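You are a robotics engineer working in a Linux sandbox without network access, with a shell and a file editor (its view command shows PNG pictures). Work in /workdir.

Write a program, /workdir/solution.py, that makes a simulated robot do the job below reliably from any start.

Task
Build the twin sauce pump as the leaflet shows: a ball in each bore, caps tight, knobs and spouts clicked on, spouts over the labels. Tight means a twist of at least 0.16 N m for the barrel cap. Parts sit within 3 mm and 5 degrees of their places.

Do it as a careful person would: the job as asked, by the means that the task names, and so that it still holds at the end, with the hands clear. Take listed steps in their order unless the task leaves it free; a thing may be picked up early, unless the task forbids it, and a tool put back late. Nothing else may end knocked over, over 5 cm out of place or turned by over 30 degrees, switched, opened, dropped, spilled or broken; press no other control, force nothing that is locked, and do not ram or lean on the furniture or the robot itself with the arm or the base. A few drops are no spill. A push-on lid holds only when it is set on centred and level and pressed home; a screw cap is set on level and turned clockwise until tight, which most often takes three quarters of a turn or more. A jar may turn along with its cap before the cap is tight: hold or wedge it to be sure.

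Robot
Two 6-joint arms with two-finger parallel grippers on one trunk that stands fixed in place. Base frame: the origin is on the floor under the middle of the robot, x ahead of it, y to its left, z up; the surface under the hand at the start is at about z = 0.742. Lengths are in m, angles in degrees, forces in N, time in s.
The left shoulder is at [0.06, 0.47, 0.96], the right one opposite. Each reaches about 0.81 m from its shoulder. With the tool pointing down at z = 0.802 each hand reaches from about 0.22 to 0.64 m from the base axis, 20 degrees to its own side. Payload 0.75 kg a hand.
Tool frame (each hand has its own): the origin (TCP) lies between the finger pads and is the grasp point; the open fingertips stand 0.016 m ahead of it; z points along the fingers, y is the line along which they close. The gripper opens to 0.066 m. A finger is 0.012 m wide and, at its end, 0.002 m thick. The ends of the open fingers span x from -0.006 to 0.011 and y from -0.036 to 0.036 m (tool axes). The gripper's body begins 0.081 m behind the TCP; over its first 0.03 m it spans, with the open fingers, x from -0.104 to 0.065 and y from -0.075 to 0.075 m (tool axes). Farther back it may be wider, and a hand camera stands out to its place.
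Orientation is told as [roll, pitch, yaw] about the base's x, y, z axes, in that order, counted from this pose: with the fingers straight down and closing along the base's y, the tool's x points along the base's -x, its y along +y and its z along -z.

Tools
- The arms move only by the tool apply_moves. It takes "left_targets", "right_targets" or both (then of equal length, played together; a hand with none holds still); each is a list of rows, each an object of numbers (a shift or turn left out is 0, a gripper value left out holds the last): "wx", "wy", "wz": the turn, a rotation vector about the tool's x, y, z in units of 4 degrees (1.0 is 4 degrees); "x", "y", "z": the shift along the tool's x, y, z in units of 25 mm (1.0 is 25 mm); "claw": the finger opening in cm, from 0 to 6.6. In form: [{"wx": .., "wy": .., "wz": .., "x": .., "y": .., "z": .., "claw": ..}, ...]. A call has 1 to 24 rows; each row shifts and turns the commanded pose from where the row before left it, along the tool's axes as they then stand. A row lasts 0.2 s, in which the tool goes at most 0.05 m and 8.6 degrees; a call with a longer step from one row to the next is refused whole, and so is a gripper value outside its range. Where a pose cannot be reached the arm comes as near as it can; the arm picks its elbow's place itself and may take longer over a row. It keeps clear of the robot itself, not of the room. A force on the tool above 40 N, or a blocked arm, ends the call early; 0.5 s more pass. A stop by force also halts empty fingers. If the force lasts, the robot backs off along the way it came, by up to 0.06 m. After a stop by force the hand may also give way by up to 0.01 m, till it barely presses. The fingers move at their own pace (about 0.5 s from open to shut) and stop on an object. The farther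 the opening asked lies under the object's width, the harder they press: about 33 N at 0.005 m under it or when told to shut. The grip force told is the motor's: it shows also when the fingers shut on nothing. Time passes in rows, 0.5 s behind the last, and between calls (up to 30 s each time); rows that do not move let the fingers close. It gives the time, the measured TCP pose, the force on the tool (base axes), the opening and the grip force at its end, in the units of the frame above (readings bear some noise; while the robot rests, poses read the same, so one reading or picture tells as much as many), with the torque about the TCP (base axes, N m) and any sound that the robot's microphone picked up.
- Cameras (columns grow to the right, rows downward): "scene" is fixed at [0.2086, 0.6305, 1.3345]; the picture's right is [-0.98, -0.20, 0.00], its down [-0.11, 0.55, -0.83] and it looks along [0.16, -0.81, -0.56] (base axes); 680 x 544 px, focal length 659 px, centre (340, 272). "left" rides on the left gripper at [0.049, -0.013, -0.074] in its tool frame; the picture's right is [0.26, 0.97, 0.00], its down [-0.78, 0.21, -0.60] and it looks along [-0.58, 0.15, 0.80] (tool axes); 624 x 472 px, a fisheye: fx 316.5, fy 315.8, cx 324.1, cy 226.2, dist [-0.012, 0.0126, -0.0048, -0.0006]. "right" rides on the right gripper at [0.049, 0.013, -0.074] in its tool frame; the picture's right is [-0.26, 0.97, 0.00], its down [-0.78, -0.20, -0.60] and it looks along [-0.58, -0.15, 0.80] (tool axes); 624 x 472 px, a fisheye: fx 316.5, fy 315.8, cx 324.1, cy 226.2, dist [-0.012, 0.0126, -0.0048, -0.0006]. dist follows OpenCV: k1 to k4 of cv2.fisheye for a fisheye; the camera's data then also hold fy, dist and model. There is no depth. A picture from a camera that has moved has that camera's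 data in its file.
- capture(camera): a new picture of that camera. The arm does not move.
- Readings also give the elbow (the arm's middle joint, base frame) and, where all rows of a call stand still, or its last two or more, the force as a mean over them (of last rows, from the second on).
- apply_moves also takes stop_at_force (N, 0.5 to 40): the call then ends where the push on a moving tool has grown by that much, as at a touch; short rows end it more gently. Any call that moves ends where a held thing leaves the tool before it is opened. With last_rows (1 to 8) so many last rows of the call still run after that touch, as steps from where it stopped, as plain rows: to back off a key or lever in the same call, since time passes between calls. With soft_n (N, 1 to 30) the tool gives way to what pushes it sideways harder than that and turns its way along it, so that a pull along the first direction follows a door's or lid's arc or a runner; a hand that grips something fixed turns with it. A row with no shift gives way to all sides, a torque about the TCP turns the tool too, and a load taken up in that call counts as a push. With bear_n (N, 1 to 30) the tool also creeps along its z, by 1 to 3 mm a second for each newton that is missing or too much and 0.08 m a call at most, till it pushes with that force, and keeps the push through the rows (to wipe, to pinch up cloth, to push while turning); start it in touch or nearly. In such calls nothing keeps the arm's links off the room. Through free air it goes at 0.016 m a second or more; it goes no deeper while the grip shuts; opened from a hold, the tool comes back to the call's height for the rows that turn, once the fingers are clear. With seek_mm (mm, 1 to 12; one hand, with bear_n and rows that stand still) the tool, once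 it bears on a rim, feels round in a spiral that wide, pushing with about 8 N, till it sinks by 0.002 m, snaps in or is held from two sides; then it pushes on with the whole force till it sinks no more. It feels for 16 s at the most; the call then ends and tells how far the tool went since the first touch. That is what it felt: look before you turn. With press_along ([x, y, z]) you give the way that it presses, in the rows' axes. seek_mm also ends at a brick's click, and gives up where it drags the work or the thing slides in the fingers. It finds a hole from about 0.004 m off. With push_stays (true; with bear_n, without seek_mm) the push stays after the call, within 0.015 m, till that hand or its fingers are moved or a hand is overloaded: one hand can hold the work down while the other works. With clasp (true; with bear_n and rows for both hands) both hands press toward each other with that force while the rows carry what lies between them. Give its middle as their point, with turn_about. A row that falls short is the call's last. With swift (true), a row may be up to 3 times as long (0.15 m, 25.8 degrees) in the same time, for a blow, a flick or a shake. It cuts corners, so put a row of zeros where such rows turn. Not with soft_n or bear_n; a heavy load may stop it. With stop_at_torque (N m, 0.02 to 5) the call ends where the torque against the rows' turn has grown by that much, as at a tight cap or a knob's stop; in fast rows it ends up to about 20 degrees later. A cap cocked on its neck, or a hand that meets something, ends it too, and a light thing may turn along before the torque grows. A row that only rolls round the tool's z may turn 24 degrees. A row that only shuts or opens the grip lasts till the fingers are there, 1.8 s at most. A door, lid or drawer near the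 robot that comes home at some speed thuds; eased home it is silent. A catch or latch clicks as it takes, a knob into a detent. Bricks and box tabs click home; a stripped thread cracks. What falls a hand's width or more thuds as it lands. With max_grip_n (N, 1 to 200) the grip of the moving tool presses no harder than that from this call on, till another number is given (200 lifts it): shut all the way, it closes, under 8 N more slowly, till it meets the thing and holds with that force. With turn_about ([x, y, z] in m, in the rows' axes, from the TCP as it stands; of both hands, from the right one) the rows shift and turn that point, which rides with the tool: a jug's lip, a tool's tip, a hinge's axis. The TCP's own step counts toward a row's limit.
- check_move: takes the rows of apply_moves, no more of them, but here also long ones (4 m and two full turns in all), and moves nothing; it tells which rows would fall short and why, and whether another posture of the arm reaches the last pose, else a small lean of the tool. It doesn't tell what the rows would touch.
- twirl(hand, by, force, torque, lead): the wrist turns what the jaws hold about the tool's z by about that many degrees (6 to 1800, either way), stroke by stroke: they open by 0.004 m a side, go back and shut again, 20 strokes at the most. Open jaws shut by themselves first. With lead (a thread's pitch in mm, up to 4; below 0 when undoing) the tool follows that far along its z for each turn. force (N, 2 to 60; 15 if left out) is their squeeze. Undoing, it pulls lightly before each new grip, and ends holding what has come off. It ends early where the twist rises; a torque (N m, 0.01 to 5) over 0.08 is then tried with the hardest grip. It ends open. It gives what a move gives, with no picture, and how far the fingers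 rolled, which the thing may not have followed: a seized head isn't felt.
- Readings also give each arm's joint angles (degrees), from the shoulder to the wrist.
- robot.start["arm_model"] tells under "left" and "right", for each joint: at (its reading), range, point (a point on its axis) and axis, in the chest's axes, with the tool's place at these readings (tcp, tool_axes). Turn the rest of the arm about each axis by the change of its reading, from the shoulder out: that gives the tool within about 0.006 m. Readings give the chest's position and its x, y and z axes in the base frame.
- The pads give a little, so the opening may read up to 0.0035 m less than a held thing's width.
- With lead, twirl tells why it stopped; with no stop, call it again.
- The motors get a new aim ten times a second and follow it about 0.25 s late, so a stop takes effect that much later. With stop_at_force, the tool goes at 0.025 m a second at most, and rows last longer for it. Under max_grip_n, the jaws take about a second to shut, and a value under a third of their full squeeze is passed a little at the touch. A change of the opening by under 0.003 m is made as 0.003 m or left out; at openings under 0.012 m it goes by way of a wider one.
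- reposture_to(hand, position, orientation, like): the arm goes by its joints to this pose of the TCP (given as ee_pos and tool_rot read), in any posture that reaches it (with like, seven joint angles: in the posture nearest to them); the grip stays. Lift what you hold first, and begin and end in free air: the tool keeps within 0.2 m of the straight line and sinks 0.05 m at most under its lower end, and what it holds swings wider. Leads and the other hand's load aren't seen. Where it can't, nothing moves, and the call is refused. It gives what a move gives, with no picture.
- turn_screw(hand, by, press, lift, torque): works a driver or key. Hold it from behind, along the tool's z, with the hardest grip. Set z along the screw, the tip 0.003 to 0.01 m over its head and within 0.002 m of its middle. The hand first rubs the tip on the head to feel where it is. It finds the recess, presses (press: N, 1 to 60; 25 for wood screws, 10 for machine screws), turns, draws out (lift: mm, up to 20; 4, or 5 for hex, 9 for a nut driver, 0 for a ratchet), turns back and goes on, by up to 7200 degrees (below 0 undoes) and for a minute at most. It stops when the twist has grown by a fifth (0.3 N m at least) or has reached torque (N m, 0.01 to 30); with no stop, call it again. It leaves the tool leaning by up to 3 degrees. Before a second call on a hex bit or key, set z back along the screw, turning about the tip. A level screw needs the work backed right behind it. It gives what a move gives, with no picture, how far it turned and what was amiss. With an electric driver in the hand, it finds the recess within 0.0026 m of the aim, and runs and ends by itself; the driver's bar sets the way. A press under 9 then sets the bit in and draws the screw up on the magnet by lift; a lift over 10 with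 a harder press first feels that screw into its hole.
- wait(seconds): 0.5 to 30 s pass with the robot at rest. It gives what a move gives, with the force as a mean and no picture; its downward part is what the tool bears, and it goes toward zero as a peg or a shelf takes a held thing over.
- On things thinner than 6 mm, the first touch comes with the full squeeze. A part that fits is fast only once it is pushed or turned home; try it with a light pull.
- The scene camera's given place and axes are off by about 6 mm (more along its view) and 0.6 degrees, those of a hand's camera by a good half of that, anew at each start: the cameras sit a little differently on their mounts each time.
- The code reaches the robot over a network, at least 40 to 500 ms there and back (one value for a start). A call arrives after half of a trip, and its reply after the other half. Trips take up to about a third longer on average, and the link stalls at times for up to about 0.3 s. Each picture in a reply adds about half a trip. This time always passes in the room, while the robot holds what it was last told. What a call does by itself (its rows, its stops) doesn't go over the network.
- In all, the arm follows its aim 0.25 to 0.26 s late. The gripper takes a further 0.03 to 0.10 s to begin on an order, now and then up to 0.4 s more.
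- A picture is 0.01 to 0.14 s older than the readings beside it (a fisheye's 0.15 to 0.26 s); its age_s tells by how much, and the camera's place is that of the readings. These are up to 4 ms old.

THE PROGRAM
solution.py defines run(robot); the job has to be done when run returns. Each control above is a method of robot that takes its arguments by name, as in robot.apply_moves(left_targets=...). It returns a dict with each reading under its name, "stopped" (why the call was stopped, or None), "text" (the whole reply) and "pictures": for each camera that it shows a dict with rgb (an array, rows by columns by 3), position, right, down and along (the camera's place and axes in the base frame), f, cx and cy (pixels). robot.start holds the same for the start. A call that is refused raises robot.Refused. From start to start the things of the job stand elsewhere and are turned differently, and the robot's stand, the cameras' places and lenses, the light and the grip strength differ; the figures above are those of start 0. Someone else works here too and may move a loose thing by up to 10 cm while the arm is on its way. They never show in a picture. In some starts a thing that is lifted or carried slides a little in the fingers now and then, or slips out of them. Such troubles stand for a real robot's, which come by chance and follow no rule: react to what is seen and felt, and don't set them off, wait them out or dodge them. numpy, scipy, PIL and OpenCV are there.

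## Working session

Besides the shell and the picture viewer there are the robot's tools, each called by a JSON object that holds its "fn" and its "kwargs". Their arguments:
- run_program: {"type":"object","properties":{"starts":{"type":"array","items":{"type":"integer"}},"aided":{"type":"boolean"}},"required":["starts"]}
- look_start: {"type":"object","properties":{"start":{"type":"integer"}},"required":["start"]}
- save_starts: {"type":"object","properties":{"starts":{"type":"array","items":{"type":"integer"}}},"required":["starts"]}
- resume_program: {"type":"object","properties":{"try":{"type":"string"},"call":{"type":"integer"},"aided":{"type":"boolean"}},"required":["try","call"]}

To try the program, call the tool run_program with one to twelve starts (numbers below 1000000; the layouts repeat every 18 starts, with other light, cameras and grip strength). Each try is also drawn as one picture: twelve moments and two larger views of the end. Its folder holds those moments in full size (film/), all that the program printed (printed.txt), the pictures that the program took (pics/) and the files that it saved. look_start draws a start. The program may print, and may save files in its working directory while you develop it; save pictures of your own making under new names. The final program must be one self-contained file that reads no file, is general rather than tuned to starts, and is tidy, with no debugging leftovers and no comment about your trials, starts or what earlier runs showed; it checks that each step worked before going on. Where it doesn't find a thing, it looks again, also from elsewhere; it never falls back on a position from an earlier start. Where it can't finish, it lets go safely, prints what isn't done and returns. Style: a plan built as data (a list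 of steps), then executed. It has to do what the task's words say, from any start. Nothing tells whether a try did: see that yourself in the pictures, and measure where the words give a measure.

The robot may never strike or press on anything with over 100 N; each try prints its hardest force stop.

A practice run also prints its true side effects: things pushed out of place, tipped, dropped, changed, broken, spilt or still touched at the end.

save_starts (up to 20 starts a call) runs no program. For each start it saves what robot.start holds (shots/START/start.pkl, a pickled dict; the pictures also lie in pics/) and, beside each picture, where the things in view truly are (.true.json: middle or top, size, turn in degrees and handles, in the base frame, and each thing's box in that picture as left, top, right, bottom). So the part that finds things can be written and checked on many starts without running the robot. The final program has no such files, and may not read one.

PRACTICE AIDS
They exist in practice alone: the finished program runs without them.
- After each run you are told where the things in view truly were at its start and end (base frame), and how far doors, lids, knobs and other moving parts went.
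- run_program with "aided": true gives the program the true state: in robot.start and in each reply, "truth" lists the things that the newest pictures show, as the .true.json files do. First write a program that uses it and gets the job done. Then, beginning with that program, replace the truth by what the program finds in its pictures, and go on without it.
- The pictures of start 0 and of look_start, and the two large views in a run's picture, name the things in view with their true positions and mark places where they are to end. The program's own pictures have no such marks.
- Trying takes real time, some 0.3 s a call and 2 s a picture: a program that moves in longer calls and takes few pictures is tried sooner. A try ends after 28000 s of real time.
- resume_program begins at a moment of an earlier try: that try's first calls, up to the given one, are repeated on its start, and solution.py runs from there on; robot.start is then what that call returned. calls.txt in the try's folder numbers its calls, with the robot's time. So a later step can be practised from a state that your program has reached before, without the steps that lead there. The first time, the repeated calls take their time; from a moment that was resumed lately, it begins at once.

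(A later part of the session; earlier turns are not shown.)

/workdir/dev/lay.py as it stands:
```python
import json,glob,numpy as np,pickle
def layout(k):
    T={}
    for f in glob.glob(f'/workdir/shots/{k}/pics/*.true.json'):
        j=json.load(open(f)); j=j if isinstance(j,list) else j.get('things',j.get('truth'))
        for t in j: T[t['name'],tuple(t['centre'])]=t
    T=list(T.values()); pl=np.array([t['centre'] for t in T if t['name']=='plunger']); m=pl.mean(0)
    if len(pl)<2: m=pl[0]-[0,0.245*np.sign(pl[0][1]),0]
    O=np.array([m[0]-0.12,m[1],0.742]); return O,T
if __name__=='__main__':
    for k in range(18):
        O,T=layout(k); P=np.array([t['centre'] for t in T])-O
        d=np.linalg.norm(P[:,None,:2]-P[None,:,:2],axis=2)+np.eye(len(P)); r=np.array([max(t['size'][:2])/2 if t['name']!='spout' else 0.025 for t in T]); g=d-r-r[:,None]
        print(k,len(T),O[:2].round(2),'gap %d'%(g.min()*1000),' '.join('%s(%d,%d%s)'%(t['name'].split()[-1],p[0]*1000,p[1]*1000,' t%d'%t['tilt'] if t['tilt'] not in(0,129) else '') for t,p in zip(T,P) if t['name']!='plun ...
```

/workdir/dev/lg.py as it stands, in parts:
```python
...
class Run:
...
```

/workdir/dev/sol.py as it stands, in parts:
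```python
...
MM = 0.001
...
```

{"fn": "run_program", "kwargs": {"starts": [18,19,20,21,22,23,26,28,29,34,35], "aided": true}}

```text
start 18: the program ran to its end; ended at 1561 s after 974 calls; force stops 0; side effects: none; picture: runs/039_start18/film.png
truly, at the start (base frame, m): valve ball middle [0.321, 0.178, 0.749], turned -19.0 degrees; valve ball middle [0.617, -0.178, 0.749], turned 89.0 degrees; plunger middle [0.57, 0.155, 0.815], turned 90.0 degrees; return spring middle [0.398, 0.113, 0.76], turned 58.0 degrees; portion collar middle [0.298, -0.031, 0.748], turned 19.0 degrees; valve ball middle [0.508, 0.088, 0.749], turned 154.0 degrees; valve ball middle [0.343, -0.026, 0.749], turned 22.0 degrees; plunger middle [0.57, -0.335, 0.815], turned 90.0 degrees; return spring middle [0.609, -0.267, 0.76], turned 130.0 degrees; portion collar middle [0.47, -0.239, 0.748], turned 120.0 degrees; barrel cap middle [0.561, -0.053, 0.75], turned 80.0 degrees; plunger knob middle [0.338, -0.14, 0.754], turned -64.0 degrees; spout middle [0.339, 0.094, 0.754], turned -85.0 degrees; barrel cap middle [0.415, -0.348, 0.75], turned -5.0 degrees; plunger knob middle [0.348, -0.232, 0.754], turned 13.0 degrees; spout middle [0.293, -0.215, 0.754], turned 5.0 degrees
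truly, at the end (base frame, m): plunger middle [0.469, -0.041, 0.833], turned 76.0 degrees; return spring middle [0.47, -0.041, 0.851], turned -57.0 degrees; portion collar middle [0.469, -0.041, 0.875], turned 7.0 degrees; plunger middle [0.472, -0.141, 0.833], turned 108.0 degrees; return spring middle [0.471, -0.142, 0.851], turned -151.0 degrees; portion collar middle [0.472, -0.14, 0.875], turned 139.0 degrees; barrel cap middle [0.469, -0.041, 0.825], turned 96.0 degrees; plunger knob middle [0.469, -0.041, 0.897], turned -32.0 degrees; spout middle [0.408, -0.043, 0.802], turned -89.0 degrees; barrel cap middle [0.472, -0.141, 0.825], turned -13.0 degrees; plunger knob middle [0.472, -0.141, 0.897], turned 14.0 degrees; spout middle [0.411, -0.143, 0.802], turned -88.0 degrees; juice beaker middle [0.335, -0.458, 0.778], turned 90.0 degrees; juice beaker middle [0.335, -0.538, 0.778], turned 90.0 degrees; juice beaker middle [0.415, -0.458, 0.778], turned 90.0 degrees; juice beaker middle [0.415, -0.538, 0.778], turned 90.0 degrees
Trouble with 'screw on the red cap at x = 25, y = 50 mm': the jaws miss the red cap
   at step 10 call 422 shot 66 ('screw_on', 'insert', 'fetch', 'carry_out', 'take', 'grasp', 'shut', 'jaws')
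The pump is built.
calls 974 pics 117 t 1561 cpu 85 real 2361

start 19: the program ran to its end; ended at 1470 s after 908 calls; force stops 0; side effects: none; picture: runs/039_start19/film.png
truly, at the start (base frame, m): valve ball middle [0.433, 0.308, 0.749], turned 163.0 degrees; valve ball middle [0.495, 0.086, 0.749], turned -59.0 degrees; plunger middle [0.52, 0.255, 0.815], turned 90.0 degrees; return spring middle [0.381, 0.155, 0.76], turned -91.0 degrees; portion collar middle [0.62, 0.274, 0.748], turned -95.0 degrees; valve ball middle [0.495, -0.036, 0.749], turned 85.0 degrees; valve ball middle [0.404, -0.232, 0.749], turned -165.0 degrees; plunger middle [0.52, -0.235, 0.815], turned 90.0 degrees; return spring middle [0.558, -0.059, 0.76], turned 27.0 degrees; portion collar middle [0.426, -0.176, 0.748], turned 152.0 degrees; barrel cap middle [0.337, 0.221, 0.75], turned 5.0 degrees; plunger knob middle [0.258, 0.115, 0.754], turned 116.0 degrees; spout middle [0.289, -0.047, 0.754], turned 28.0 degrees; barrel cap middle [0.611, -0.283, 0.75], turned 138.0 degrees; plunger knob middle [0.314, -0.144, 0.754], turned 180.0 degrees; spout middle [0.257, -0.217, 0.754], turned 180.0 degrees
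truly, at the end (base frame, m): plunger middle [0.422, 0.063, 0.833], turned 62.0 degrees; return spring middle [0.42, 0.062, 0.851], turned -106.0 degrees; portion collar middle [0.421, 0.063, 0.875], turned -137.0 degrees; return spring middle [0.425, -0.037, 0.851], turned 28.0 degrees; barrel cap middle [0.421, 0.063, 0.825], turned 6.0 degrees; plunger knob middle [0.422, 0.063, 0.897], turned -137.0 degrees; spout middle [0.36, 0.061, 0.802], turned -88.0 degrees; barrel cap middle [0.424, -0.037, 0.825], turned -160.0 degrees; plunger knob middle [0.424, -0.037, 0.897], turned -179.0 degrees; spout middle [0.363, -0.039, 0.802], turned -89.0 degrees; juice beaker middle [0.285, -0.438, 0.778], turned 90.0 degrees; juice beaker middle [0.285, -0.358, 0.778], turned 90.0 degrees; juice beaker middle [0.365, -0.438, 0.778], turned 90.0 degrees; juice beaker middle [0.365, -0.358, 0.778], turned 90.0 degrees; juice beaker middle [0.445, -0.438, 0.778], turned 90.0 degrees; juice beaker middle [0.445, -0.358, 0.778], turned 90.0 degrees
The pump is built.
calls 908 pics 106 t 1470 cpu 79 real 2201

start 20: the program ran to its end; ended at 1620 s after 983 calls; force stops 0; side effects: none; picture: runs/039_start20/film.png
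truly, at the start (base frame, m): valve ball middle [0.383, 0.358, 0.749], turned -102.0 degrees; valve ball middle [0.321, 0.172, 0.749], turned -111.0 degrees; plunger middle [0.52, 0.305, 0.815], turned 90.0 degrees; return spring middle [0.531, 0.004, 0.76], turned -128.0 degrees; portion collar middle [0.338, -0.078, 0.748], turned 122.0 degrees; valve ball middle [0.356, -0.069, 0.749], turned 75.0 degrees; valve ball middle [0.281, -0.184, 0.749], turned 179.0 degrees; plunger middle [0.52, -0.185, 0.815], turned 90.0 degrees; return spring middle [0.503, 0.061, 0.76], turned -19.0 degrees; portion collar middle [0.449, -0.07, 0.748], turned 79.0 degrees; barrel cap middle [0.605, 0.315, 0.75], turned 7.0 degrees; plunger knob middle [0.308, 0.099, 0.754], turned -172.0 degrees; spout middle [0.248, 0.176, 0.754], turned 90.0 degrees; barrel cap middle [0.312, 0.267, 0.75], turned 138.0 degrees; plunger knob middle [0.285, 0.024, 0.754], turned 154.0 degrees; spout middle [0.252, -0.053, 0.754], turned 36.0 degrees
truly, at the end (base frame, m): plunger middle [0.421, 0.116, 0.833], turned 61.0 degrees; return spring middle [0.423, 0.015, 0.851], turned -139.0 degrees; portion collar middle [0.421, 0.116, 0.875], turned 136.0 degrees; plunger middle [0.422, 0.015, 0.833], turned 117.0 degrees; return spring middle [0.42, 0.116, 0.851], turned -167.0 degrees; portion collar middle [0.422, 0.015, 0.875], turned 95.0 degrees; barrel cap middle [0.421, 0.115, 0.825], turned 54.0 degrees; plunger knob middle [0.421, 0.116, 0.897], turned -65.0 degrees; spout middle [0.36, 0.115, 0.802], turned -89.0 degrees; barrel cap middle [0.422, 0.015, 0.825], turned -24.0 degrees; plunger knob middle [0.422, 0.015, 0.897], turned 151.0 degrees; spout middle [0.361, 0.014,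 0.802], turned -88.0 degrees; juice beaker middle [0.285, -0.388, 0.778], turned 90.0 degrees; juice beaker middle [0.365, -0.388, 0.778], turned 90.0 degrees; juice beaker middle [0.285, -0.308, 0.778], turned 90.0 degrees; juice beaker middle [0.365, -0.308, 0.778], turned 90.0 degrees
The pump is built.
calls 983 pics 122 t 1620 cpu 88 real 2407

start 21: the program ran to its end; ended at 1410 s after 892 calls; force stops 0; side effects: none; picture: runs/039_start21/film.png
truly, at the start (base frame, m): valve ball middle [0.433, 0.171, 0.749], turned 63.0 degrees; valve ball middle [0.306, 0.162, 0.749], turned -72.0 degrees; plunger middle [0.47, 0.255, 0.815], turned 90.0 degrees; return spring middle [0.222, 0.183, 0.76], turned -100.0 degrees; portion collar middle [0.242, 0.088, 0.748], turned -112.0 degrees; valve ball middle [0.53, -0.168, 0.749], turned -169.0 degrees; valve ball middle [0.461, -0.281, 0.749], turned 142.0 degrees; plunger middle [0.47, -0.235, 0.815], turned 90.0 degrees; return spring middle [0.398, -0.186, 0.76], turned -71.0 degrees; portion collar middle [0.257, -0.229, 0.748], turned 145.0 degrees; barrel cap middle [0.471, 0.057, 0.75], turned -103.0 degrees; plunger knob middle [0.346, -0.144, 0.754], turned -134.0 degrees; spout middle [0.479, -0.043, 0.754], turned -85.0 degrees; barrel cap middle [0.223, 0.028, 0.75], turned 75.0 degrees; plunger knob middle [0.27, -0.142, 0.754], turned 175.0 degrees; spout middle [0.377, -0.267, 0.754], turned 84.0 degrees
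truly, at the end (base frame, m): plunger middle [0.373, 0.061, 0.833], turned 62.0 degrees; return spring middle [0.374, 0.061, 0.851], turned -59.0 degrees; portion collar middle [0.373, 0.061, 0.875], turned -7.0 degrees; plunger middle [0.372, -0.039, 0.833], turned 119.0 degrees; return spring middle [0.371, -0.039, 0.851], turned -56.0 degrees; portion collar middle [0.372, -0.039, 0.875], turned 39.0 degrees; barrel cap middle [0.373, 0.061, 0.825], turned -119.0 degrees; plunger knob middle [0.372, -0.039, 0.897], turned -119.0 degrees; spout middle [0.312, 0.061, 0.802], turned -90.0 degrees; barrel cap middle [0.372, -0.039, 0.825], turned -146.0 degrees; plunger knob middle [0.373, 0.061, 0.897], turned 55.0 degrees; spout middle [0.311, -0.038, 0.802], turned -90.0 degrees; juice beaker middle [0.235, -0.438, 0.778], turned 90.0 degrees; juice beaker middle [0.315, -0.438, 0.778], turned 90.0 degrees; juice beaker middle [0.235, -0.358, 0.778], turned 90.0 degrees; juice beaker middle [0.315, -0.358, 0.778], turned 90.0 degrees
The pump is built.
calls 892 pics 106 t 1410 cpu 81 real 2155

start 22: the program ran to its end; ended at 1605 s after 957 calls; force stops 0; side effects: none; picture: runs/039_start22/film.png
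truly, at the start (base frame, m): valve ball middle [0.548, -0.121, 0.749], turned -162.0 degrees; valve ball middle [0.298, 0.164, 0.749], turned -81.0 degrees; plunger middle [0.52, 0.205, 0.815], turned 90.0 degrees; return spring middle [0.408, 0.104, 0.76], turned 115.0 degrees; portion collar middle [0.209, -0.063, 0.747], turned 149.0 degrees; valve ball middle [0.449, -0.16, 0.749], turned -120.0 degrees; valve ball middle [0.363, -0.321, 0.749], turned -160.0 degrees; plunger middle [0.52, -0.285, 0.815], turned 90.0 degrees; return spring middle [0.309, -0.259, 0.76], turned -97.0 degrees; portion collar middle [0.397, -0.268, 0.748], turned -46.0 degrees; barrel cap middle [0.247, 0.116, 0.75], turned -174.0 degrees; plunger knob middle [0.292, -0.093, 0.754], turned -156.0 degrees; spout middle [0.26, 0.023, 0.754], turned 165.0 degrees; barrel cap middle [0.257, -0.191, 0.75], turned -71.0 degrees; plunger knob middle [0.586, -0.319, 0.754], turned 44.0 degrees; spout middle [0.36, -0.191, 0.754], turned 24.0 degrees
truly, at the end (base frame, m): return spring middle [0.422, 0.015, 0.851], turned 115.0 degrees; portion collar middle [0.423, 0.015, 0.875], turned 28.0 degrees; plunger middle [0.425, -0.085, 0.833], turned 121.0 degrees; return spring middle [0.424, -0.085, 0.851], turned -98.0 degrees; portion collar middle [0.425, -0.085, 0.875], turned -29.0 degrees; barrel cap middle [0.423, 0.016, 0.825], turned -67.0 degrees; plunger knob middle [0.424, 0.015, 0.897], turned -154.0 degrees; spout middle [0.362, 0.015, 0.802], turned -89.0 degrees; barrel cap middle [0.425, -0.084, 0.825], turned -176.0 degrees; plunger knob middle [0.425, -0.085, 0.897], turned 75.0 degrees; spout middle [0.364, -0.085, 0.802], turned -89.0 degrees; juice beaker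 middle [0.285, -0.408, 0.778], turned 90.0 degrees; juice beaker middle [0.285, -0.488, 0.778], turned 90.0 degrees; juice beaker middle [0.365, -0.408, 0.778], turned 90.0 degrees; juice beaker middle [0.365, -0.488, 0.778], turned 90.0 degrees; juice beaker middle [0.445, -0.408, 0.778], turned 90.0 degrees
The pump is built.
calls 957 pics 110 t 1605 cpu 82 real 2407

start 23: the program ran to its end; ended at 2073 s after 1143 calls; force stops 0; side effects: none; picture: runs/039_start23/film.png
truly, at the start (base frame, m): valve ball middle [0.668, 0.284, 0.749], turned 135.0 degrees; valve ball middle [0.342, 0.221, 0.749], turned 5.0 degrees; plunger middle [0.62, 0.305, 0.815], turned 90.0 degrees; return spring middle [0.413, 0.178, 0.76], turned -53.0 degrees; portion collar middle [0.61, 0.063, 0.748], turned 45.0 degrees; valve ball middle [0.533, 0.223, 0.749], turned 157.0 degrees; valve ball middle [0.328, -0.046, 0.749], turned -49.0 degrees; plunger middle [0.62, -0.185, 0.815], turned 90.0 degrees; return spring middle [0.368, -0.251, 0.759], turned 170.0 degrees; portion collar middle [0.469, -0.164, 0.748], turned -108.0 degrees; barrel cap middle [0.647, 0.142, 0.75], turned -178.0 degrees; plunger knob middle [0.4, -0.047, 0.754], turned -22.0 degrees; spout middle [0.317, 0.088, 0.753], turned 175.0 degrees; barrel cap middle [0.338, -0.101, 0.75], turned -2.0 degrees; plunger knob middle [0.385, 0.081, 0.754], turned 174.0 degrees; spout middle [0.486, 0.287, 0.754], turned -1.0 degrees
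truly, at the end (base frame, m): plunger middle [0.533, 0.109, 0.833], turned 62.0 degrees; return spring middle [0.532, 0.11, 0.851], turned -13.0 degrees; portion collar middle [0.533, 0.109, 0.875], turned 64.0 degrees; plunger middle [0.533, 0.009, 0.833], turned 106.0 degrees; return spring middle [0.532, 0.01, 0.851], turned -63.0 degrees; portion collar middle [0.533, 0.01, 0.875], turned -3.0 degrees; barrel cap middle [0.533, 0.11, 0.825], turned 167.0 degrees; plunger knob middle [0.533, 0.009, 0.897], turned -35.0 degrees; spout middle [0.472, 0.01, 0.802], turned -90.0 degrees; barrel cap middle [0.533, 0.01, 0.825], turned 29.0 degrees; plunger knob middle [0.533, 0.109, 0.897], turned -172.0 degrees; spout middle [0.472, 0.11, 0.802], turned -90.0 degrees; juice beaker middle [0.385, -0.388, 0.778], turned 90.0 degrees; juice beaker middle [0.385, -0.308, 0.778], turned 90.0 degrees; juice beaker middle [0.465, -0.388, 0.778], turned 90.0 degrees; juice beaker middle [0.465, -0.308, 0.778], turned 90.0 degrees
Trouble with 'screw on the yellow cap at x = 25, y = -50 mm': the fingers do not get down beside the yellow cap
   at step 11 call 781 shot 90 ('screw_on', 'tighten', 'grasp', 'lower')
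The pump is built.
calls 1143 pics 124 t 2073 cpu 98 real 2978

start 26: the program ran to its end; ended at 1494 s after 943 calls; force stops 0; side effects: none; picture: runs/039_start26/film.png
truly, at the start (base frame, m): valve ball middle [0.25, 0.15, 0.747], turned -84.0 degrees; valve ball middle [0.518, 0.36, 0.749], turned -112.0 degrees; plunger middle [0.57, 0.355, 0.815], turned 90.0 degrees; return spring middle [0.559, 0.134, 0.76], turned -65.0 degrees; portion collar middle [0.369, 0.267, 0.748], turned -19.0 degrees; valve ball middle [0.546, 0.086, 0.749], turned -112.0 degrees; valve ball middle [0.39, -0.168, 0.749], turned -18.0 degrees; plunger middle [0.57, -0.135, 0.815], turned 90.0 degrees; return spring middle [0.607, 0.164, 0.76], turned 36.0 degrees; portion collar middle [0.448, -0.062, 0.748], turned 147.0 degrees; barrel cap middle [0.394, 0.336, 0.75], turned 109.0 degrees; plunger knob middle [0.283, 0.388, 0.754], turned -110.0 degrees; spout middle [0.32, 0.178, 0.754], turned -176.0 degrees; barrel cap middle [0.371, -0.047, 0.75], turned -30.0 degrees; plunger knob middle [0.335, -0.144, 0.754], turned -79.0 degrees; spout middle [0.513, -0.102, 0.754], turned -161.0 degrees
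truly, at the end (base frame, m): plunger middle [0.473, 0.162, 0.833], turned 75.0 degrees; return spring middle [0.473, 0.063, 0.851], turned -47.0 degrees; portion collar middle [0.473, 0.162, 0.875], turned -18.0 degrees; plunger middle [0.473, 0.062, 0.833], turned 105.0 degrees; return spring middle [0.473, 0.161, 0.851], turned 38.0 degrees; portion collar middle [0.473, 0.062, 0.875], turned 134.0 degrees; barrel cap middle [0.473, 0.162, 0.825], turned 93.0 degrees; plunger knob middle [0.473, 0.162, 0.897], turned -134.0 degrees; spout middle [0.412, 0.162, 0.802], turned -90.0 degrees; barrel cap middle [0.473, 0.062, 0.825], turned -15.0 degrees; plunger knob middle [0.473, 0.062, 0.897], turned -60.0 degrees; spout middle [0.412, 0.062, 0.802], turned -90.0 degrees; juice beaker middle [0.335, -0.338, 0.778], turned 90.0 degrees; juice beaker middle [0.415, -0.338, 0.778], turned 90.0 degrees; juice beaker middle [0.335, -0.258, 0.778], turned 90.0 degrees; juice beaker middle [0.415, -0.258, 0.778], turned 90.0 degrees
The pump is built.
calls 943 pics 109 t 1494 cpu 78 real 2215

start 28: the program ran to its end; ended at 1690 s after 1058 calls; force stops 0; side effects: none; picture: runs/039_start28/film.png
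truly, at the start (base frame, m): valve ball middle [0.612, 0.232, 0.749], turned -147.0 degrees; valve ball middle [0.406, 0.309, 0.749], turned 126.0 degrees; plunger middle [0.57, 0.255, 0.815], turned 90.0 degrees; return spring middle [0.266, -0.081, 0.76], turned -81.0 degrees; portion collar middle [0.425, 0.169, 0.748], turned 47.0 degrees; valve ball middle [0.348, -0.019, 0.749], turned -125.0 degrees; valve ball middle [0.514, -0.277, 0.749], turned 3.0 degrees; plunger middle [0.57, -0.235, 0.815], turned 90.0 degrees; return spring middle [0.279, -0.216, 0.76], turned 117.0 degrees; portion collar middle [0.35, -0.063, 0.748], turned -162.0 degrees; barrel cap middle [0.325, 0.19, 0.75], turned -32.0 degrees; plunger knob middle [0.301, 0.274, 0.754], turned -77.0 degrees; spout middle [0.57, 0.071, 0.754], turned -111.0 degrees; barrel cap middle [0.469, -0.165, 0.75], turned -95.0 degrees; plunger knob middle [0.57, 0.001, 0.754], turned 129.0 degrees; spout middle [0.384, -0.162, 0.754], turned -87.0 degrees
truly, at the end (base frame, m): plunger middle [0.472, 0.06, 0.833], turned 59.0 degrees; return spring middle [0.471, 0.059, 0.851], turned -7.0 degrees; portion collar middle [0.472, 0.06, 0.875], turned 30.0 degrees; plunger middle [0.472, -0.04, 0.833], turned 104.0 degrees; return spring middle [0.472, -0.04, 0.851], turned -90.0 degrees; portion collar middle [0.471, -0.041, 0.875], turned -175.0 degrees; barrel cap middle [0.472, 0.06, 0.825], turned -32.0 degrees; plunger knob middle [0.472, 0.06, 0.897], turned 132.0 degrees; spout middle [0.411, 0.06, 0.802], turned -90.0 degrees; barrel cap middle [0.472, -0.04, 0.825], turned -93.0 degrees; plunger knob middle [0.472, -0.04, 0.897], turned 39.0 degrees; spout middle [0.411, -0.04, 0.802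], turned -91.0 degrees; juice beaker middle [0.335, -0.438, 0.778], turned 90.0 degrees; juice beaker middle [0.335, -0.358, 0.778], turned 90.0 degrees; juice beaker middle [0.415, -0.438, 0.778], turned 90.0 degrees; juice beaker middle [0.415, -0.358, 0.778], turned 90.0 degrees
The pump is built.
calls 1058 pics 118 t 1690 cpu 104 real 2508

start 29: the program ran to its end; ended at 1599 s after 1061 calls; force stops 0; side effects: none; picture: runs/039_start29/film.png
truly, at the start (base frame, m): valve ball middle [0.606, -0.185, 0.749], turned -18.0 degrees; valve ball middle [0.576, -0.062, 0.749], turned -126.0 degrees; plunger middle [0.57, 0.255, 0.815], turned 90.0 degrees; return spring middle [0.299, 0.021, 0.76], turned 171.0 degrees; portion collar middle [0.541, 0.078, 0.748], turned 175.0 degrees; valve ball middle [0.366, -0.267, 0.749], turned -89.0 degrees; valve ball middle [0.627, -0.242, 0.749], turned 130.0 degrees; plunger middle [0.57, -0.235, 0.815], turned 90.0 degrees; return spring middle [0.433, -0.137, 0.76], turned -75.0 degrees; portion collar middle [0.352, -0.101, 0.748], turned -152.0 degrees; barrel cap middle [0.385, 0.221, 0.75], turned 136.0 degrees; plunger knob middle [0.521, 0.181, 0.754], turned -147.0 degrees; spout middle [0.287, 0.14, 0.754], turned -11.0 degrees; barrel cap middle [0.494, -0.278, 0.75], turned -48.0 degrees; plunger knob middle [0.474, -0.197, 0.754], turned -15.0 degrees; spout middle [0.381, -0.206, 0.754], turned 84.0 degrees
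truly, at the end (base frame, m): plunger middle [0.471, 0.061, 0.833], turned 62.0 degrees; return spring middle [0.471, 0.062, 0.851], turned -177.0 degrees; portion collar middle [0.471, 0.061, 0.875], turned -140.0 degrees; plunger middle [0.473, -0.038, 0.833], turned 106.0 degrees; return spring middle [0.473, -0.039, 0.851], turned -72.0 degrees; portion collar middle [0.473, -0.038, 0.875], turned 180.0 degrees; barrel cap middle [0.471, 0.062, 0.825], turned 122.0 degrees; plunger knob middle [0.471, 0.061, 0.897], turned -178.0 degrees; spout middle [0.41, 0.06, 0.802], turned -89.0 degrees; barrel cap middle [0.473, -0.038, 0.825], turned 62.0 degrees; plunger knob middle [0.473, -0.038, 0.897], turned 1.0 degrees; spout middle [0.412, -0.039, 0.802], turned -90.0 degrees; juice beaker middle [0.335, -0.438, 0.778], turned 90.0 degrees; juice beaker middle [0.335, -0.358, 0.778], turned 90.0 degrees; juice beaker middle [0.415, -0.438, 0.778], turned 90.0 degrees; juice beaker middle [0.415, -0.358, 0.778], turned 90.0 degrees
The pump is built.
calls 1061 pics 117 t 1599 cpu 116 real 2496

start 34: the program ran to its end; ended at 1713 s after 980 calls; force stops 0; side effects: none; picture: runs/039_start34/film.png
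truly, at the start (base frame, m): valve ball middle [0.312, 0.206, 0.749], turned 10.0 degrees; valve ball middle [0.516, -0.086, 0.749], turned -26.0 degrees; plunger middle [0.52, 0.255, 0.815], turned 90.0 degrees; return spring middle [0.311, 0.271, 0.76], turned 23.0 degrees; portion collar middle [0.261, 0.284, 0.748], turned 18.0 degrees; valve ball middle [0.452, -0.157, 0.749], turned 11.0 degrees; valve ball middle [0.499, 0.098, 0.749], turned -71.0 degrees; plunger middle [0.52, -0.235, 0.815], turned 90.0 degrees; return spring middle [0.255, -0.274, 0.76], turned -83.0 degrees; portion collar middle [0.378, -0.126, 0.748], turned -119.0 degrees; barrel cap middle [0.292, -0.026, 0.75], turned -109.0 degrees; plunger knob middle [0.307, 0.093, 0.754], turned 99.0 degrees; spout middle [0.231, 0.047, 0.753], turned 154.0 degrees; barrel cap middle [0.321, -0.191, 0.75], turned -16.0 degrees; plunger knob middle [0.412, -0.246, 0.754], turned 39.0 degrees; spout middle [0.247, -0.133, 0.754], turned -45.0 degrees
truly, at the end (base frame, m): plunger middle [0.424, 0.059, 0.833], turned 59.0 degrees; return spring middle [0.424, 0.06, 0.851], turned 6.0 degrees; portion collar middle [0.424, 0.059, 0.875], turned -133.0 degrees; plunger middle [0.422, -0.041, 0.833], turned 103.0 degrees; return spring middle [0.423, -0.041, 0.851], turned 160.0 degrees; portion collar middle [0.422, -0.041, 0.875], turned -164.0 degrees; barrel cap middle [0.424, 0.059, 0.825], turned 31.0 degrees; plunger knob middle [0.424, 0.059, 0.897], turned 97.0 degrees; spout middle [0.363, 0.06, 0.802], turned -91.0 degrees; barrel cap middle [0.422, -0.041, 0.825], turned -16.0 degrees; plunger knob middle [0.422, -0.041, 0.897], turned 99.0 degrees; spout middle [0.361, -0.04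, 0.802], turned -91.0 degrees; juice beaker middle [0.285, -0.438, 0.778], turned 90.0 degrees; juice beaker middle [0.285, -0.358, 0.778], turned 90.0 degrees; juice beaker middle [0.365, -0.438, 0.778], turned 90.0 degrees; juice beaker middle [0.365, -0.358, 0.778], turned 90.0 degrees
The pump is built.
calls 980 pics 117 t 1713 cpu 90 real 2471

start 35: the program ran to its end; ended at 1512 s after 1007 calls; force stops 0; side effects: none; picture: runs/039_start35/film.png
truly, at the start (base frame, m): valve ball middle [0.499, 0.278, 0.749], turned -179.0 degrees; valve ball middle [0.492, 0.184, 0.749], turned 140.0 degrees; plunger middle [0.57, 0.255, 0.815], turned 90.0 degrees; return spring middle [0.577, -0.013, 0.76], turned -45.0 degrees; portion collar middle [0.461, 0.228, 0.748], turned -111.0 degrees; valve ball middle [0.531, -0.04, 0.749], turned 174.0 degrees; valve ball middle [0.427, -0.114, 0.749], turned -102.0 degrees; plunger middle [0.57, -0.235, 0.815], turned 90.0 degrees; return spring middle [0.449, -0.146, 0.76], turned 137.0 degrees; portion collar middle [0.343, -0.269, 0.748], turned -99.0 degrees; barrel cap middle [0.566, 0.061, 0.75], turned -160.0 degrees; plunger knob middle [0.392, 0.177, 0.754], turned -108.0 degrees; spout middle [0.302, 0.081, 0.754], turned -153.0 degrees; barrel cap middle [0.357, -0.13, 0.75], turned -4.0 degrees; plunger knob middle [0.501, -0.207, 0.754], turned 30.0 degrees; spout middle [0.307, -0.024, 0.754], turned -139.0 degrees
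truly, at the end (base frame, m): plunger middle [0.471, 0.062, 0.833], turned 78.0 degrees; return spring middle [0.472, 0.062, 0.851], turned -89.0 degrees; portion collar middle [0.471, 0.062, 0.875], turned -116.0 degrees; plunger middle [0.473, -0.038, 0.833], turned 105.0 degrees; return spring middle [0.473, -0.039, 0.851], turned 136.0 degrees; portion collar middle [0.473, -0.038, 0.875], turned 48.0 degrees; barrel cap middle [0.472, 0.062, 0.825], turned -175.0 degrees; plunger knob middle [0.471, 0.062, 0.897], turned -108.0 degrees; spout middle [0.411, 0.061, 0.802], turned -90.0 degrees; barrel cap middle [0.473, -0.038, 0.825], turned 11.0 degrees; plunger knob middle [0.473, -0.038, 0.897], turned 45.0 degrees; spout middle [0.412, -0.039, 0.802], turned -89.0 degrees; juice beaker middle [0.335, -0.438, 0.778], turned 90.0 degrees; juice beaker middle [0.335, -0.358, 0.778], turned 90.0 degrees; juice beaker middle [0.415, -0.438, 0.778], turned 90.0 degrees; juice beaker middle [0.415, -0.358, 0.778], turned 90.0 degrees
The pump is built.
calls 1007 pics 114 t 1512 cpu 95 real 2360
```

```bash
cd /workdir/dev; cat > s14.py <<'E'
# end state and cap twists
from lg import *
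import sys,os
for n in sorted(os.listdir('../runs')):
    if n[:3] not in sys.argv[1:] or not os.path.exists('../runs/%s/log.pkl'%n): continue
    R=Run(n+'/'); o=[]
    for k in(10,11):
        C=[(d[('left' if 'left_targets' in kw else 'right')+'_wrist_torque'][2],d['stack']) for nm,kw,d in R.calls if d['stack'][0]==k and d['stack'][-2:]==('stroke','swivel')]
        T=np.array([c[0] for c in C])
        if len(T): o.append('cap free %.2f end %s'%(np.median(T[:-6]),' '.join('%.2f'%t for t in T[-6:])))
    last={}
    for l in R.looks:
        if l['stack'][0]>=16 and l['truth'] and l['load'] is None:
            for t in l['truth']:
                caps=[c for c in l['truth'] if c['name']=='barrel cap' and np.hypot(*(np.array(c['centre'])-t['centre'])[:2])<0.02]
                if caps and t['name'].split()[-1] in('spring','collar','knob','plunger'): last[t['name'].split()[-1],round(caps[0]['centre'][1]/0.1+0.13)]=(np.hypot(*(np.array(caps[0]['centre'])-t['centre'])[:2])/MM,t['tilt'])
    print(n[1:3]+n[9:].rjust(3),' | '.join(o),'|',' '.join('%s%.1f/%d'%(k[0][0],*v) for k,v in sorted(last.items())))
E
python3 s14.py 032 039; python3 s13.py $(ls ../runs | grep -E '^039') | cut -c1-180;  W=120 python3 s12.py $(ls ../runs | grep -E '^039')
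```

```text
32  1 cap free 0.03 end 0.01 0.14 0.27 0.25 0.44 0.11 | cap free 0.06 end 0.06 0.22 0.28 0.38 0.74 0.07 | c0.0/0 c1.0/0 k0.0/0 k1.0/0 p0.0/0 p1.0/0 s1.0/0 s1.0/0
32 12 cap free 0.08 end 0.07 0.17 0.31 0.36 0.78 0.11 | cap free 0.06 end 0.16 0.29 0.32 0.33 0.75 -0.09 | c0.0/0 c1.0/0 k0.0/0 k1.0/0 p0.0/0 p1.0/0 s1.4/0 s1.4/0
32 15 cap free 0.08 end 0.29 0.24 0.25 0.36 0.55 0.04 | cap free 0.07 end 0.24 0.27 0.35 0.41 0.47 -0.03 | c0.0/0 c0.0/0 k1.0/0 k0.0/0 p1.0/0 p0.0/0 s1.4/0 s1.4/0
32 16  | 
32 17  | 
32  5 cap free 0.10 end 0.22 0.31 0.36 0.41 0.32 -0.21 | cap free 0.10 end 0.13 0.09 0.17 0.32 0.43 -0.28 | c0.0/0 c0.0/0 k1.0/0 p0.0/0 p1.0/0 s1.0/0 s0.0/0
32  6 cap free 0.04 end 0.04 0.22 0.26 0.29 0.54 0.00 | cap free 0.14 end 0.06 0.26 0.36 0.37 0.50 -0.39 | c0.0/0 c1.0/0 k0.0/0 k0.0/0 p0.0/0 p0.0/0 s1.0/0 s1.4/0
32  7 cap free 0.08 end 0.05 0.21 0.34 0.36 0.38 -0.22 | cap free 0.05 end 0.21 0.35 0.05 0.33 0.60 0.05 | c1.0/0 c1.0/0 k1.0/0 k1.0/0 p1.0/0 p1.0/0 s1.0/0 s1.0/0
32  8 cap free 0.04 end 0.08 0.30 0.39 0.38 0.69 0.12 | cap free 0.06 end 0.05 0.22 0.33 0.33 0.34 -0.01 | c0.0/0 c1.0/0 k1.4/0 k0.0/0 p0.0/0 p0.0/0 s0.0/0 s1.0/0
32  9 cap free 0.06 end 0.08 0.23 0.33 0.36 0.77 0.27 | cap free 0.05 end 0.26 0.36 0.32 0.13 0.71 0.08 | c1.0/0 c0.0/0 k1.0/0 k1.0/0 p1.0/0 p1.0/0 s1.0/0 s0.0/0
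39 18 cap free 0.07 end 0.28 0.29 0.31 0.36 0.57 -0.13 | cap free 0.04 end 0.10 0.26 0.35 0.37 0.69 0.15 | c1.0/0 c0.0/0 k0.0/0 k0.0/0 p0.0/0 p0.0/0 s1.4/0 s1.0/0
39 19 cap free 0.03 end 0.03 0.28 0.27 0.37 0.60 0.03 | cap free 0.05 end 0.05 0.32 0.37 0.31 0.84 0.10 | c0.0/0 c0.0/0 k0.0/0 k1.0/0 p0.0/0 p1.0/0 s1.0/0 s1.4/0
39 20 cap free 0.07 end 0.06 0.06 0.17 0.32 0.60 0.07 | cap free 0.05 end 0.12 0.31 0.31 0.11 0.54 0.02 | c0.0/0 c1.0/0 k0.0/0 k1.0/0 p0.0/0 p1.0/0 s1.0/0 s1.4/0
39 21 cap free 0.09 end 0.14 0.12 0.27 0.35 0.45 0.17 | cap free 0.11 end 0.17 0.13 0.32 0.40 0.39 -0.06 | c0.0/0 c0.0/0 k0.0/0 k0.0/0 p0.0/0 p0.0/0 s1.0/0 s1.0/0
39 22 cap free 0.05 end 0.03 0.05 0.16 0.35 0.93 -0.26 | cap free 0.03 end 0.12 0.21 0.31 0.33 0.76 0.19 | c1.0/0 c1.0/0 k1.0/0 k1.4/0 p1.0/0 s1.4/0 s1.4/0
39 23 cap free 0.10 end 0.08 0.17 0.37 0.39 0.67 -0.03 | cap free 0.10 end 0.28 0.32 0.17 0.40 0.78 -0.42 | c0.0/0 c1.0/0 k1.0/0 k1.0/0 p1.0/0 p1.0/0 s1.0/0 s1.0/0
39 26 cap free 0.05 end 0.09 0.26 0.34 0.33 0.65 0.13 | cap free 0.06 end 0.06 0.17 0.34 0.32 0.48 -0.09 | c0.0/0 c0.0/0 k0.0/0 k0.0/0 p0.0/0 p0.0/0 s1.0/0 s1.0/0
39 28 cap free 0.02 end 0.31 0.39 0.36 0.39 0.79 -0.13 | cap free 0.05 end 0.20 0.25 0.32 0.35 0.85 -0.17 | c1.4/0 c0.0/0 k0.0/0 k0.0/0 p0.0/0 p0.0/0 s0.0/0 s1.4/0
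39 29 cap free 0.04 end 0.10 0.28 0.38 0.37 0.76 -0.07 | cap free 0.06 end 0.38 0.31 0.34 0.07 0.55 -0.01 | c0.0/0 c1.0/0 k0.0/0 k1.0/0 p0.0/0 p1.0/0 s1.0/0 s0.0/0
39 34 cap free 0.00 end 0.06 0.24 0.26 0.42 0.74 -0.04 | cap free 0.05 end 0.10 0.24 0.31 0.36 0.43 -0.05 | c0.0/0 c0.0/0 k0.0/0 k0.0/0 p0.0/0 p0.0/0 s1.0/0 s1.0/0
39 35 cap free 0.09 end 0.26 0.29 0.39 0.36 0.55 -0.17 | cap free 0.06 end 0.25 0.32 0.36 0.34 0.68 -0.18 | c0.0/0 c1.0/0 k0.0/0 k1.0/0 p0.0/0 p1.0/0 s1.0/0 s0.0/0
039_start18 step 10 barrel cap from [111.  37.   8.] call 413 to [138. -57.   8.] call 426 peer tilt 0 d 98 hand [-44. -36. 199.]
039_start34 step 5 barrel cap from [-108.  -36.    8.] call 184 to [-181.  -38.    8.] call 198 hover tilt 0 d 73 hand [ -1. 193.  55.]
39 18 5 [t0 y0 z40] pinr l12: 12/5 16/2 19/1! [t0 y-1 z38]
39 18 6 [t2 y0 z39] pinr l2: 15/7 17/4 21/9! [t0 y1 z38]
39 18 16 [[1, 0] z144] pinr l17: 15/2 17/1! [[0, 0] z143]
39 18 17 [[1, 0] z144] pinr l0: 13/2 20/10 19/8! [[0, 0] z143]
39 19 5 [t0 y0 z40] pinl l1: 13/9 18/2 22/3! [t0 y0 z38]
39 19 6 [t0 y0 z39] pinr l0: 14/3 19/9! [t0 y0 z38]
39 19 16 [[0, 0] z144] pinl l10: 13/0 19/10! [[0, 0] z143]
39 19 17 [[0, 1] z144] pinr l10: 13/2 19/10 19/6! [[0, 0] z143]
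39 20 5 [t1 y0 z39] pinl l0: 9/1 15/5 19/7! [t0 y0 z38]
39 20 6 [t2 y1 z39] pinl l1: 10/11 17/4 20/11 24/13! [t0 y1 z38]
39 20 16 [[0, -1] z145] pinl l1: 15/9 18/5 22/7! [[0, 0] z143]
39 20 17 [[1, -1] z144] pinl l9: 11/0 19/9 24/11 24/2! [[0, 0] z143]
39 21 5 [t0 y0 z40] pinl l1: 11/2 18/4 22/1 24/6! [t0 y0 z38]
39 21 6 [t0 y0 z39] pinr l0: 15/4 17/1 20/2! [t0 y0 z38]
39 21 16 [[0, 0] z144] pinr l17: 13/9 14/6 22/11! [[0, 0] z143]
39 21 17 [[0, -1] z145] pinr l0: 10/4 14/6 19/3 25/9! [[0, 0] z143]
39 22 5 [t1 y0 z39] pinl l9: 11/1 15/3! [t0 y0 z38]
39 22 6 [t0 y0 z40] pinr l1: 12/1 19/2! [t0 y0 z38]
39 22 16 [[-2, 100] z144] pinl l17: 11/5 15/7 21/11 20/3! [[-1, 100] z143]
39 22 17 [[0, 0] z144] pinr l0: 16/10 17/1! [[0, 0] z143]
39 23 5 [t1 y0 z40] pinl l1: 10/4 16/1 19/8! [t0 y0 z38]
39 23 6 [t0 y0 z40] pinl l20: 7/9 12/4 17/9 18/11! [t0 y0 z38]
39 23 16 [[0, -1] z145] pinl l18: 6/3 13/1 18/5 20/1 24/2! [[0, 0] z143]
39 23 17 [[0, -1] z144] pinl l33: 11/10 13/1 19/8! [[0, 0] z143]
39 26 5 [t4 y0 z39] pinl l12: 7/4 11/8 16/11 18/12 20/11! [t0 y0 z38]
39 26 6 [t1 y0 z40] pinl l0: 13/12 16/1 19/4 22/1! [t0 y0 z38]
39 26 16 [[0, -1] z144] pinl l1: 12/3 20/8! [[0, 0] z143]
39 26 17 [[1, -1] z144] pinl l30: 8/4 12/2 15/0! [[0, 0] z143]
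39 28 5 [t1 y0 z39] pinl l1: 13/5 15/5 20/6 22/5! [t0 y0 z38]
39 28 6 [t1 y0 z39] pinr l9: 11/7 15/3 18/5 21/11! [t0 y0 z38]
39 28 16 [[0, 1] z144] pinl l18: 15/11 16/2 21/2! [[0, 0] z143]
39 28 17 [[0, 1] z144] pinr l17: 10/7 19/12 17/7 27/15! [[0, 0] z143]
39 29 5 [t4 y0 z39] pinl l14: 6/7 13/3 15/8! [t0 y1 z38]
39 29 6 [t0 y0 z39] pinr l10: 13/6 17/2 19/3 20/6! [t0 y0 z38]
39 29 16 [[0, 0] z144] pinl l9: 11/7 15/3 16/6! [[0, 0] z143]
39 29 17 [[1, 0] z144] pinr l18: 11/3 17/12 20/2! [[0, 0] z143]
39 34 5 [t1 y0 z40] pinl l1: 11/2 17/1 21/3! [t0 y0 z38]
39 34 6 [t1 y0 z39] pinr l1: 9/4 14/6 17/3! [t0 y0 z38]
39 34 16 [[0, 0] z144] pinl l9: 12/1 19/8 19/2! [[0, 0] z143]
39 34 17 [[0, 1] z144] pinr l10: 14/5 19/5 22/1! [[0, 0] z143]
39 35 5 [t2 y0 z40] pinl l10: 12/2 17/4 19/3! [t0 y0 z38]
39 35 6 [t1 y0 z40] pinr l14: 9/4 15/6 17/2 20/8! [t0 y1 z38]
39 35 16 [[1, -1] z143] pinl l17: 13/5 18/11! [[0, 0] z143]
39 35 17 [[1, 1] z144] pinr l18: 15/9 16/0! [[0, 0] z143]
```

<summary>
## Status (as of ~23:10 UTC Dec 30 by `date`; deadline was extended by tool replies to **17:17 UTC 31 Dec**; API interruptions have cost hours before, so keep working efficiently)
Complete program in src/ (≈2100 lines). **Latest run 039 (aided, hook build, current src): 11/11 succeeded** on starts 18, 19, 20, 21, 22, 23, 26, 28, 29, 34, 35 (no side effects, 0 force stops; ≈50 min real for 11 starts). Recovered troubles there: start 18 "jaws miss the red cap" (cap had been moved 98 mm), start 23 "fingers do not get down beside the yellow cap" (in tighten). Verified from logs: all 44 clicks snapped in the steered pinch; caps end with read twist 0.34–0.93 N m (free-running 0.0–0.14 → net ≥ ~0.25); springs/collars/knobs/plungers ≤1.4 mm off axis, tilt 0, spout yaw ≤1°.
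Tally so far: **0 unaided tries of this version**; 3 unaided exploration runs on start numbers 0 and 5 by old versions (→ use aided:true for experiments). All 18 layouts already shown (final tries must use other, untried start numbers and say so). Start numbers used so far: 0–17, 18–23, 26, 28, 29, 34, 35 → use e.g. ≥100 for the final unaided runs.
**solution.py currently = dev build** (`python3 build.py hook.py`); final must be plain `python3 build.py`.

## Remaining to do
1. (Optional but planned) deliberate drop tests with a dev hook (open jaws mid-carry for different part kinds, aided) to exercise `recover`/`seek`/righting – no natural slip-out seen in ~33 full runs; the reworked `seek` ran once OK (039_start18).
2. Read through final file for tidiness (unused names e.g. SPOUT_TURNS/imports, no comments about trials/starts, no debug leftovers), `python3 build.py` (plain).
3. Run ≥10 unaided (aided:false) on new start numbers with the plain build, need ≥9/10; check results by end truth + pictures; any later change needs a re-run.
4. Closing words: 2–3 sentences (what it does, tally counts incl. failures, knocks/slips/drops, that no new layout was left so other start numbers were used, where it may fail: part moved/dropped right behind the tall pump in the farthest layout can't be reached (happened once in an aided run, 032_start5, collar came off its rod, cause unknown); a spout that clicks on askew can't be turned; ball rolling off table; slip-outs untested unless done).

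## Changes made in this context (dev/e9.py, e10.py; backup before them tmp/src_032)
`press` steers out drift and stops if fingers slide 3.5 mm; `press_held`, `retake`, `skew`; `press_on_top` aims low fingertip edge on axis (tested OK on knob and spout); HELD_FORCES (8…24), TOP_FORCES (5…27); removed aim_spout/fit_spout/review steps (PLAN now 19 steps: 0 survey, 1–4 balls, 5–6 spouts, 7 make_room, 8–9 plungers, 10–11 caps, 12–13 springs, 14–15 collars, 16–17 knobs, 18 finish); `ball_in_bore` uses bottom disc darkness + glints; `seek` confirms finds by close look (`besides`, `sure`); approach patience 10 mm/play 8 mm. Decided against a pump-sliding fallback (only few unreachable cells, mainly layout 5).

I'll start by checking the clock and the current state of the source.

```bash
cd /workdir; ls; wc -l src/*.py; cat build.py; cat dev/hook.py
```

```text
build.py
dev
pics
runs
shots
solution.py
src
start0
tmp
   101 src/a_geometry.py
   111 src/b_shapes.py
    94 src/c_models.py
   231 src/d_vision.py
   103 src/d_z_search.py
   273 src/e_arm.py
    84 src/f_room.py
   222 src/g_grips.py
   294 src/h_station.py
   532 src/i_builder.py
    62 src/j_plan.py
  2107 total
import sys,glob,pickle,base64,zlib
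parts=[open(f).read() for f in sorted(glob.glob('/workdir/src/*.py'))]
open('/workdir/dev/sol.py','w').write(''.join(parts))
extra=[]
for a in sys.argv[1:]:
    if '@' in a:
        run,label=a.split('@'); L=pickle.load(open(glob.glob(f'/workdir/runs/{run}*/log.pkl')[0],'rb'))
        d=[s for s in L['snaps'] if str(s['label'])==label][-1]; print('resume',glob.glob(f'/workdir/runs/{run}*')[0].split('/')[-1],'call',d['call'])
        extra.append('SNAP=%r\n'%base64.b64encode(zlib.compress(pickle.dumps(d))).decode())
    elif '#' in a:
        extra.append('SNAP=%r\n'%base64.b64encode(zlib.compress(open('/workdir/tmp/%s_%s.snap'%tuple(a.split('#')),'rb').read())).decode())
    else: extra.append(open('/workdir/dev/'+a).read())
open('/workdir/solution.py','w').write(''.join(parts+extra))

# ======================= dev only =======================
import pickle, time, base64, zlib, copy, functools, traceback
np.set_printoptions(precision=1, suppress=True, linewidth=200)
LOG=dict(calls=[],looks=[],notes=[],snaps=[],fits=[],first=0)
LASTEXC=[None]; SNAP=None; STOP=None; STACK=[]; STEP=[0]; B=[None]
def ncall(): return LOG['first']+len(LOG['calls'])
class Rec:
    def __init__(s,r):
        s.r=r; s.start=r.start; s.Refused=r.Refused; s.shots=0
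        if SNAP:
            s.snap=pickle.loads(zlib.decompress(base64.b64decode(SNAP))); s.start=s.snap['start']; LOG['first']=s.snap['call']
        LOG['start']={**s.start,'pictures':{h:{k:v for k,v in p.items() if k!='rgb'} for h,p in s.start['pictures'].items()}}
    def __getattr__(s,n):
        f=getattr(s.r,n)
        def g(**kw):
            out=f(**kw)
            d={k:v for k,v in out.items() if k not in('pictures','text') and (k!='truth' or n=='capture')}; d['stack']=(STEP[0],*STACK)
            if out['stopped'] or out.get('heard') or 'out of reach' in out['text']: d['text']=out['text']
            if out.get('heard') and out['heard']!='snap': print('   HEARD',ncall()+1,out['heard'],STACK)
            if n=='capture':
                s.shots+=1; d['cam']={k:v for k,v in out['pictures'][kw['camera']].items() if k!='rgb'}; d['shot']=s.shots
            LOG['calls'].append((n,kw,d)); return out
        return g
_look=Arm.look
def _logged(self):
    v=_look(self); st=B[0].station
    LOG['looks'].append(dict(tag='cal' if 'calibrate' in STACK else STACK[-2] if STACK[-1]=='measure' else STACK[-1],stack=(STEP[0],*STACK),hand=self.name,call=ncall(),shot=self.robot.shots,joints=self.joints.copy(),tool=v.tool.copy(),mount=self.mount(),opening=self.opening,cam=LOG['calls'][-1][2]['cam'],
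        load=None if self.load is None else self.load.copy(),truth=LOG['calls'][-1][2].get('truth'),pump=st.pump.copy(),parts=[(p.kind.name,p.pose.copy(),p.built) for p in st.parts],held=st.parts.index(B[0].held) if B[0].held in st.parts else None))
    v.shot=self.robot.shots
    return v
Arm.look=_logged
def note(*a,**k): LOG['notes'].append((ncall(),a,k))
def traced(cls,name):
    f=getattr(cls,name)
    @functools.wraps(f)
    def g(*a,**k):
        STACK.append(name)
        try: return f(*a,**k)
        except Trouble: raise
        except Exception: LASTEXC[0]=traceback.format_exc()[-900:]; raise
        finally: STACK.pop()
    setattr(cls,name,g)
for cls in (Builder,Station):
    for name,f in list(vars(cls).items()):
        if callable(f) and not isinstance(f,(staticmethod,classmethod)) and name[0]!='_' and name not in('room','others','loose','site','column','inspect'): traced(cls,name)
for name in('rise','lower','approach','swivel','bear','jaws'): traced(Arm,name)
PLAN=[(t,getattr(Builder,a.__name__),s) for t,a,s in PLAN]
KINDS_={k.name:k for k in [BALL,SPOUT,PLUNGER,SPRING,KNOB,*CAPS.values(),*COLLARS.values()]}
_fs=fit_shape
def fit_shape(shape,guess,views,*a,**k):
    f=_fs(shape,guess,views,*a,**k)
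    LOG['fits'].append(dict(stack=(STEP[0],*STACK),name=next((n.split()[-1] for n,q in KINDS_.items() if q.shape is shape),'pump'),shot=getattr(views[0],'shot',None),guess=guess.copy(),pose=f.pose.copy(),match=f.match,count=f.count))
    return f
def state(b):
    st=b.station; skip=('robot','reply','first_picture','sightings','fingers')
    def conv(v):
        if isinstance(v,Part): return ('P',st.parts.index(v)) if v in st.parts else None
        if isinstance(v,Seat): return ('S',SEATS.index(v))
        if isinstance(v,Arm): return ('A',st.arms.index(v))
        if isinstance(v,dict): return {conv(k):conv(x) for k,x in v.items()}
        if isinstance(v,set): return {conv(x) for x in v}
        if isinstance(v,list): return [conv(x) for x in v]
        return copy.deepcopy(v)
    return dict(label=STEP[0],call=ncall(),start=LOG['start'],arms=[{k:copy.deepcopy(v) for k,v in vars(a).items() if k not in skip} for a in st.arms],
        parts=[{**copy.deepcopy({k:v for k,v in vars(p).items() if k!='kind'}),'kind':p.kind.name} for p in st.parts],
        station={k:conv(v) for k,v in vars(st).items() if k not in('arms','parts')},builder={k:conv(v) for k,v in vars(b).items() if k not in('arms','station')})
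def restore(b,d):
    st=b.station
    for a,s in zip(st.arms,d['arms']): vars(a).update(s); a.sightings=[None]*9
    st.parts=[Part(**{**p,'kind':KINDS_[p['kind']]}) for p in d['parts']]
    def conv(v):
        if isinstance(v,tuple) and len(v)==2 and isinstance(v[0],str) and v[0] in'PSA': return {'P':st.parts,'S':SEATS,'A':st.arms}[v[0]][v[1]]
        if isinstance(v,dict): return {conv(k):conv(x) for k,x in v.items()}
        if isinstance(v,set): return {conv(x) for x in v}
        if isinstance(v,list): return [conv(x) for x in v]
        return v
    vars(st).update({k:conv(v) for k,v in d['station'].items()}); vars(b).update({k:conv(v) for k,v in d['builder'].items()})
_B=Builder
def Builder(robot):
    b=B[0]=_B(robot)
    if SNAP: restore(b,robot.snap)
    return b
_ct=carry_through
def carry_through(builder,step):
    robot=builder.arms[0].robot; k=STEP[0]=PLAN.index(step)
    if (SNAP and k<robot.snap['label']) or (STOP and k>=STOP): return True
    if k: LOG['snaps'].append(state(builder))
    ok=_ct(builder,step)
    if k==0: [note('errors',a.name,a.errors.copy()) for a in builder.arms]
    return ok
_rec=_B.recover
def _recover(self,*a):
    if LASTEXC[0]: print(LASTEXC[0]); LASTEXC[0]=None
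    print('   at step',STEP[0],'call',ncall(),'shot',self.arms[0].robot.shots,LOG['calls'][-1][2]['stack'][1:]); return _rec(self,*a)
_B.recover=_recover
_run=run
def run(robot):
    robot=Rec(robot); t0=time.time()
    try: _run(robot)
    finally:
        print('calls',ncall(),'pics',robot.shots,'t %.0f'%LOG['calls'][-1][2].get('time_s',0),'cpu %.0f'%time.process_time(),'real %.0f'%(time.time()-t0))
        pickle.dump(LOG,open('log.pkl','wb'))
```

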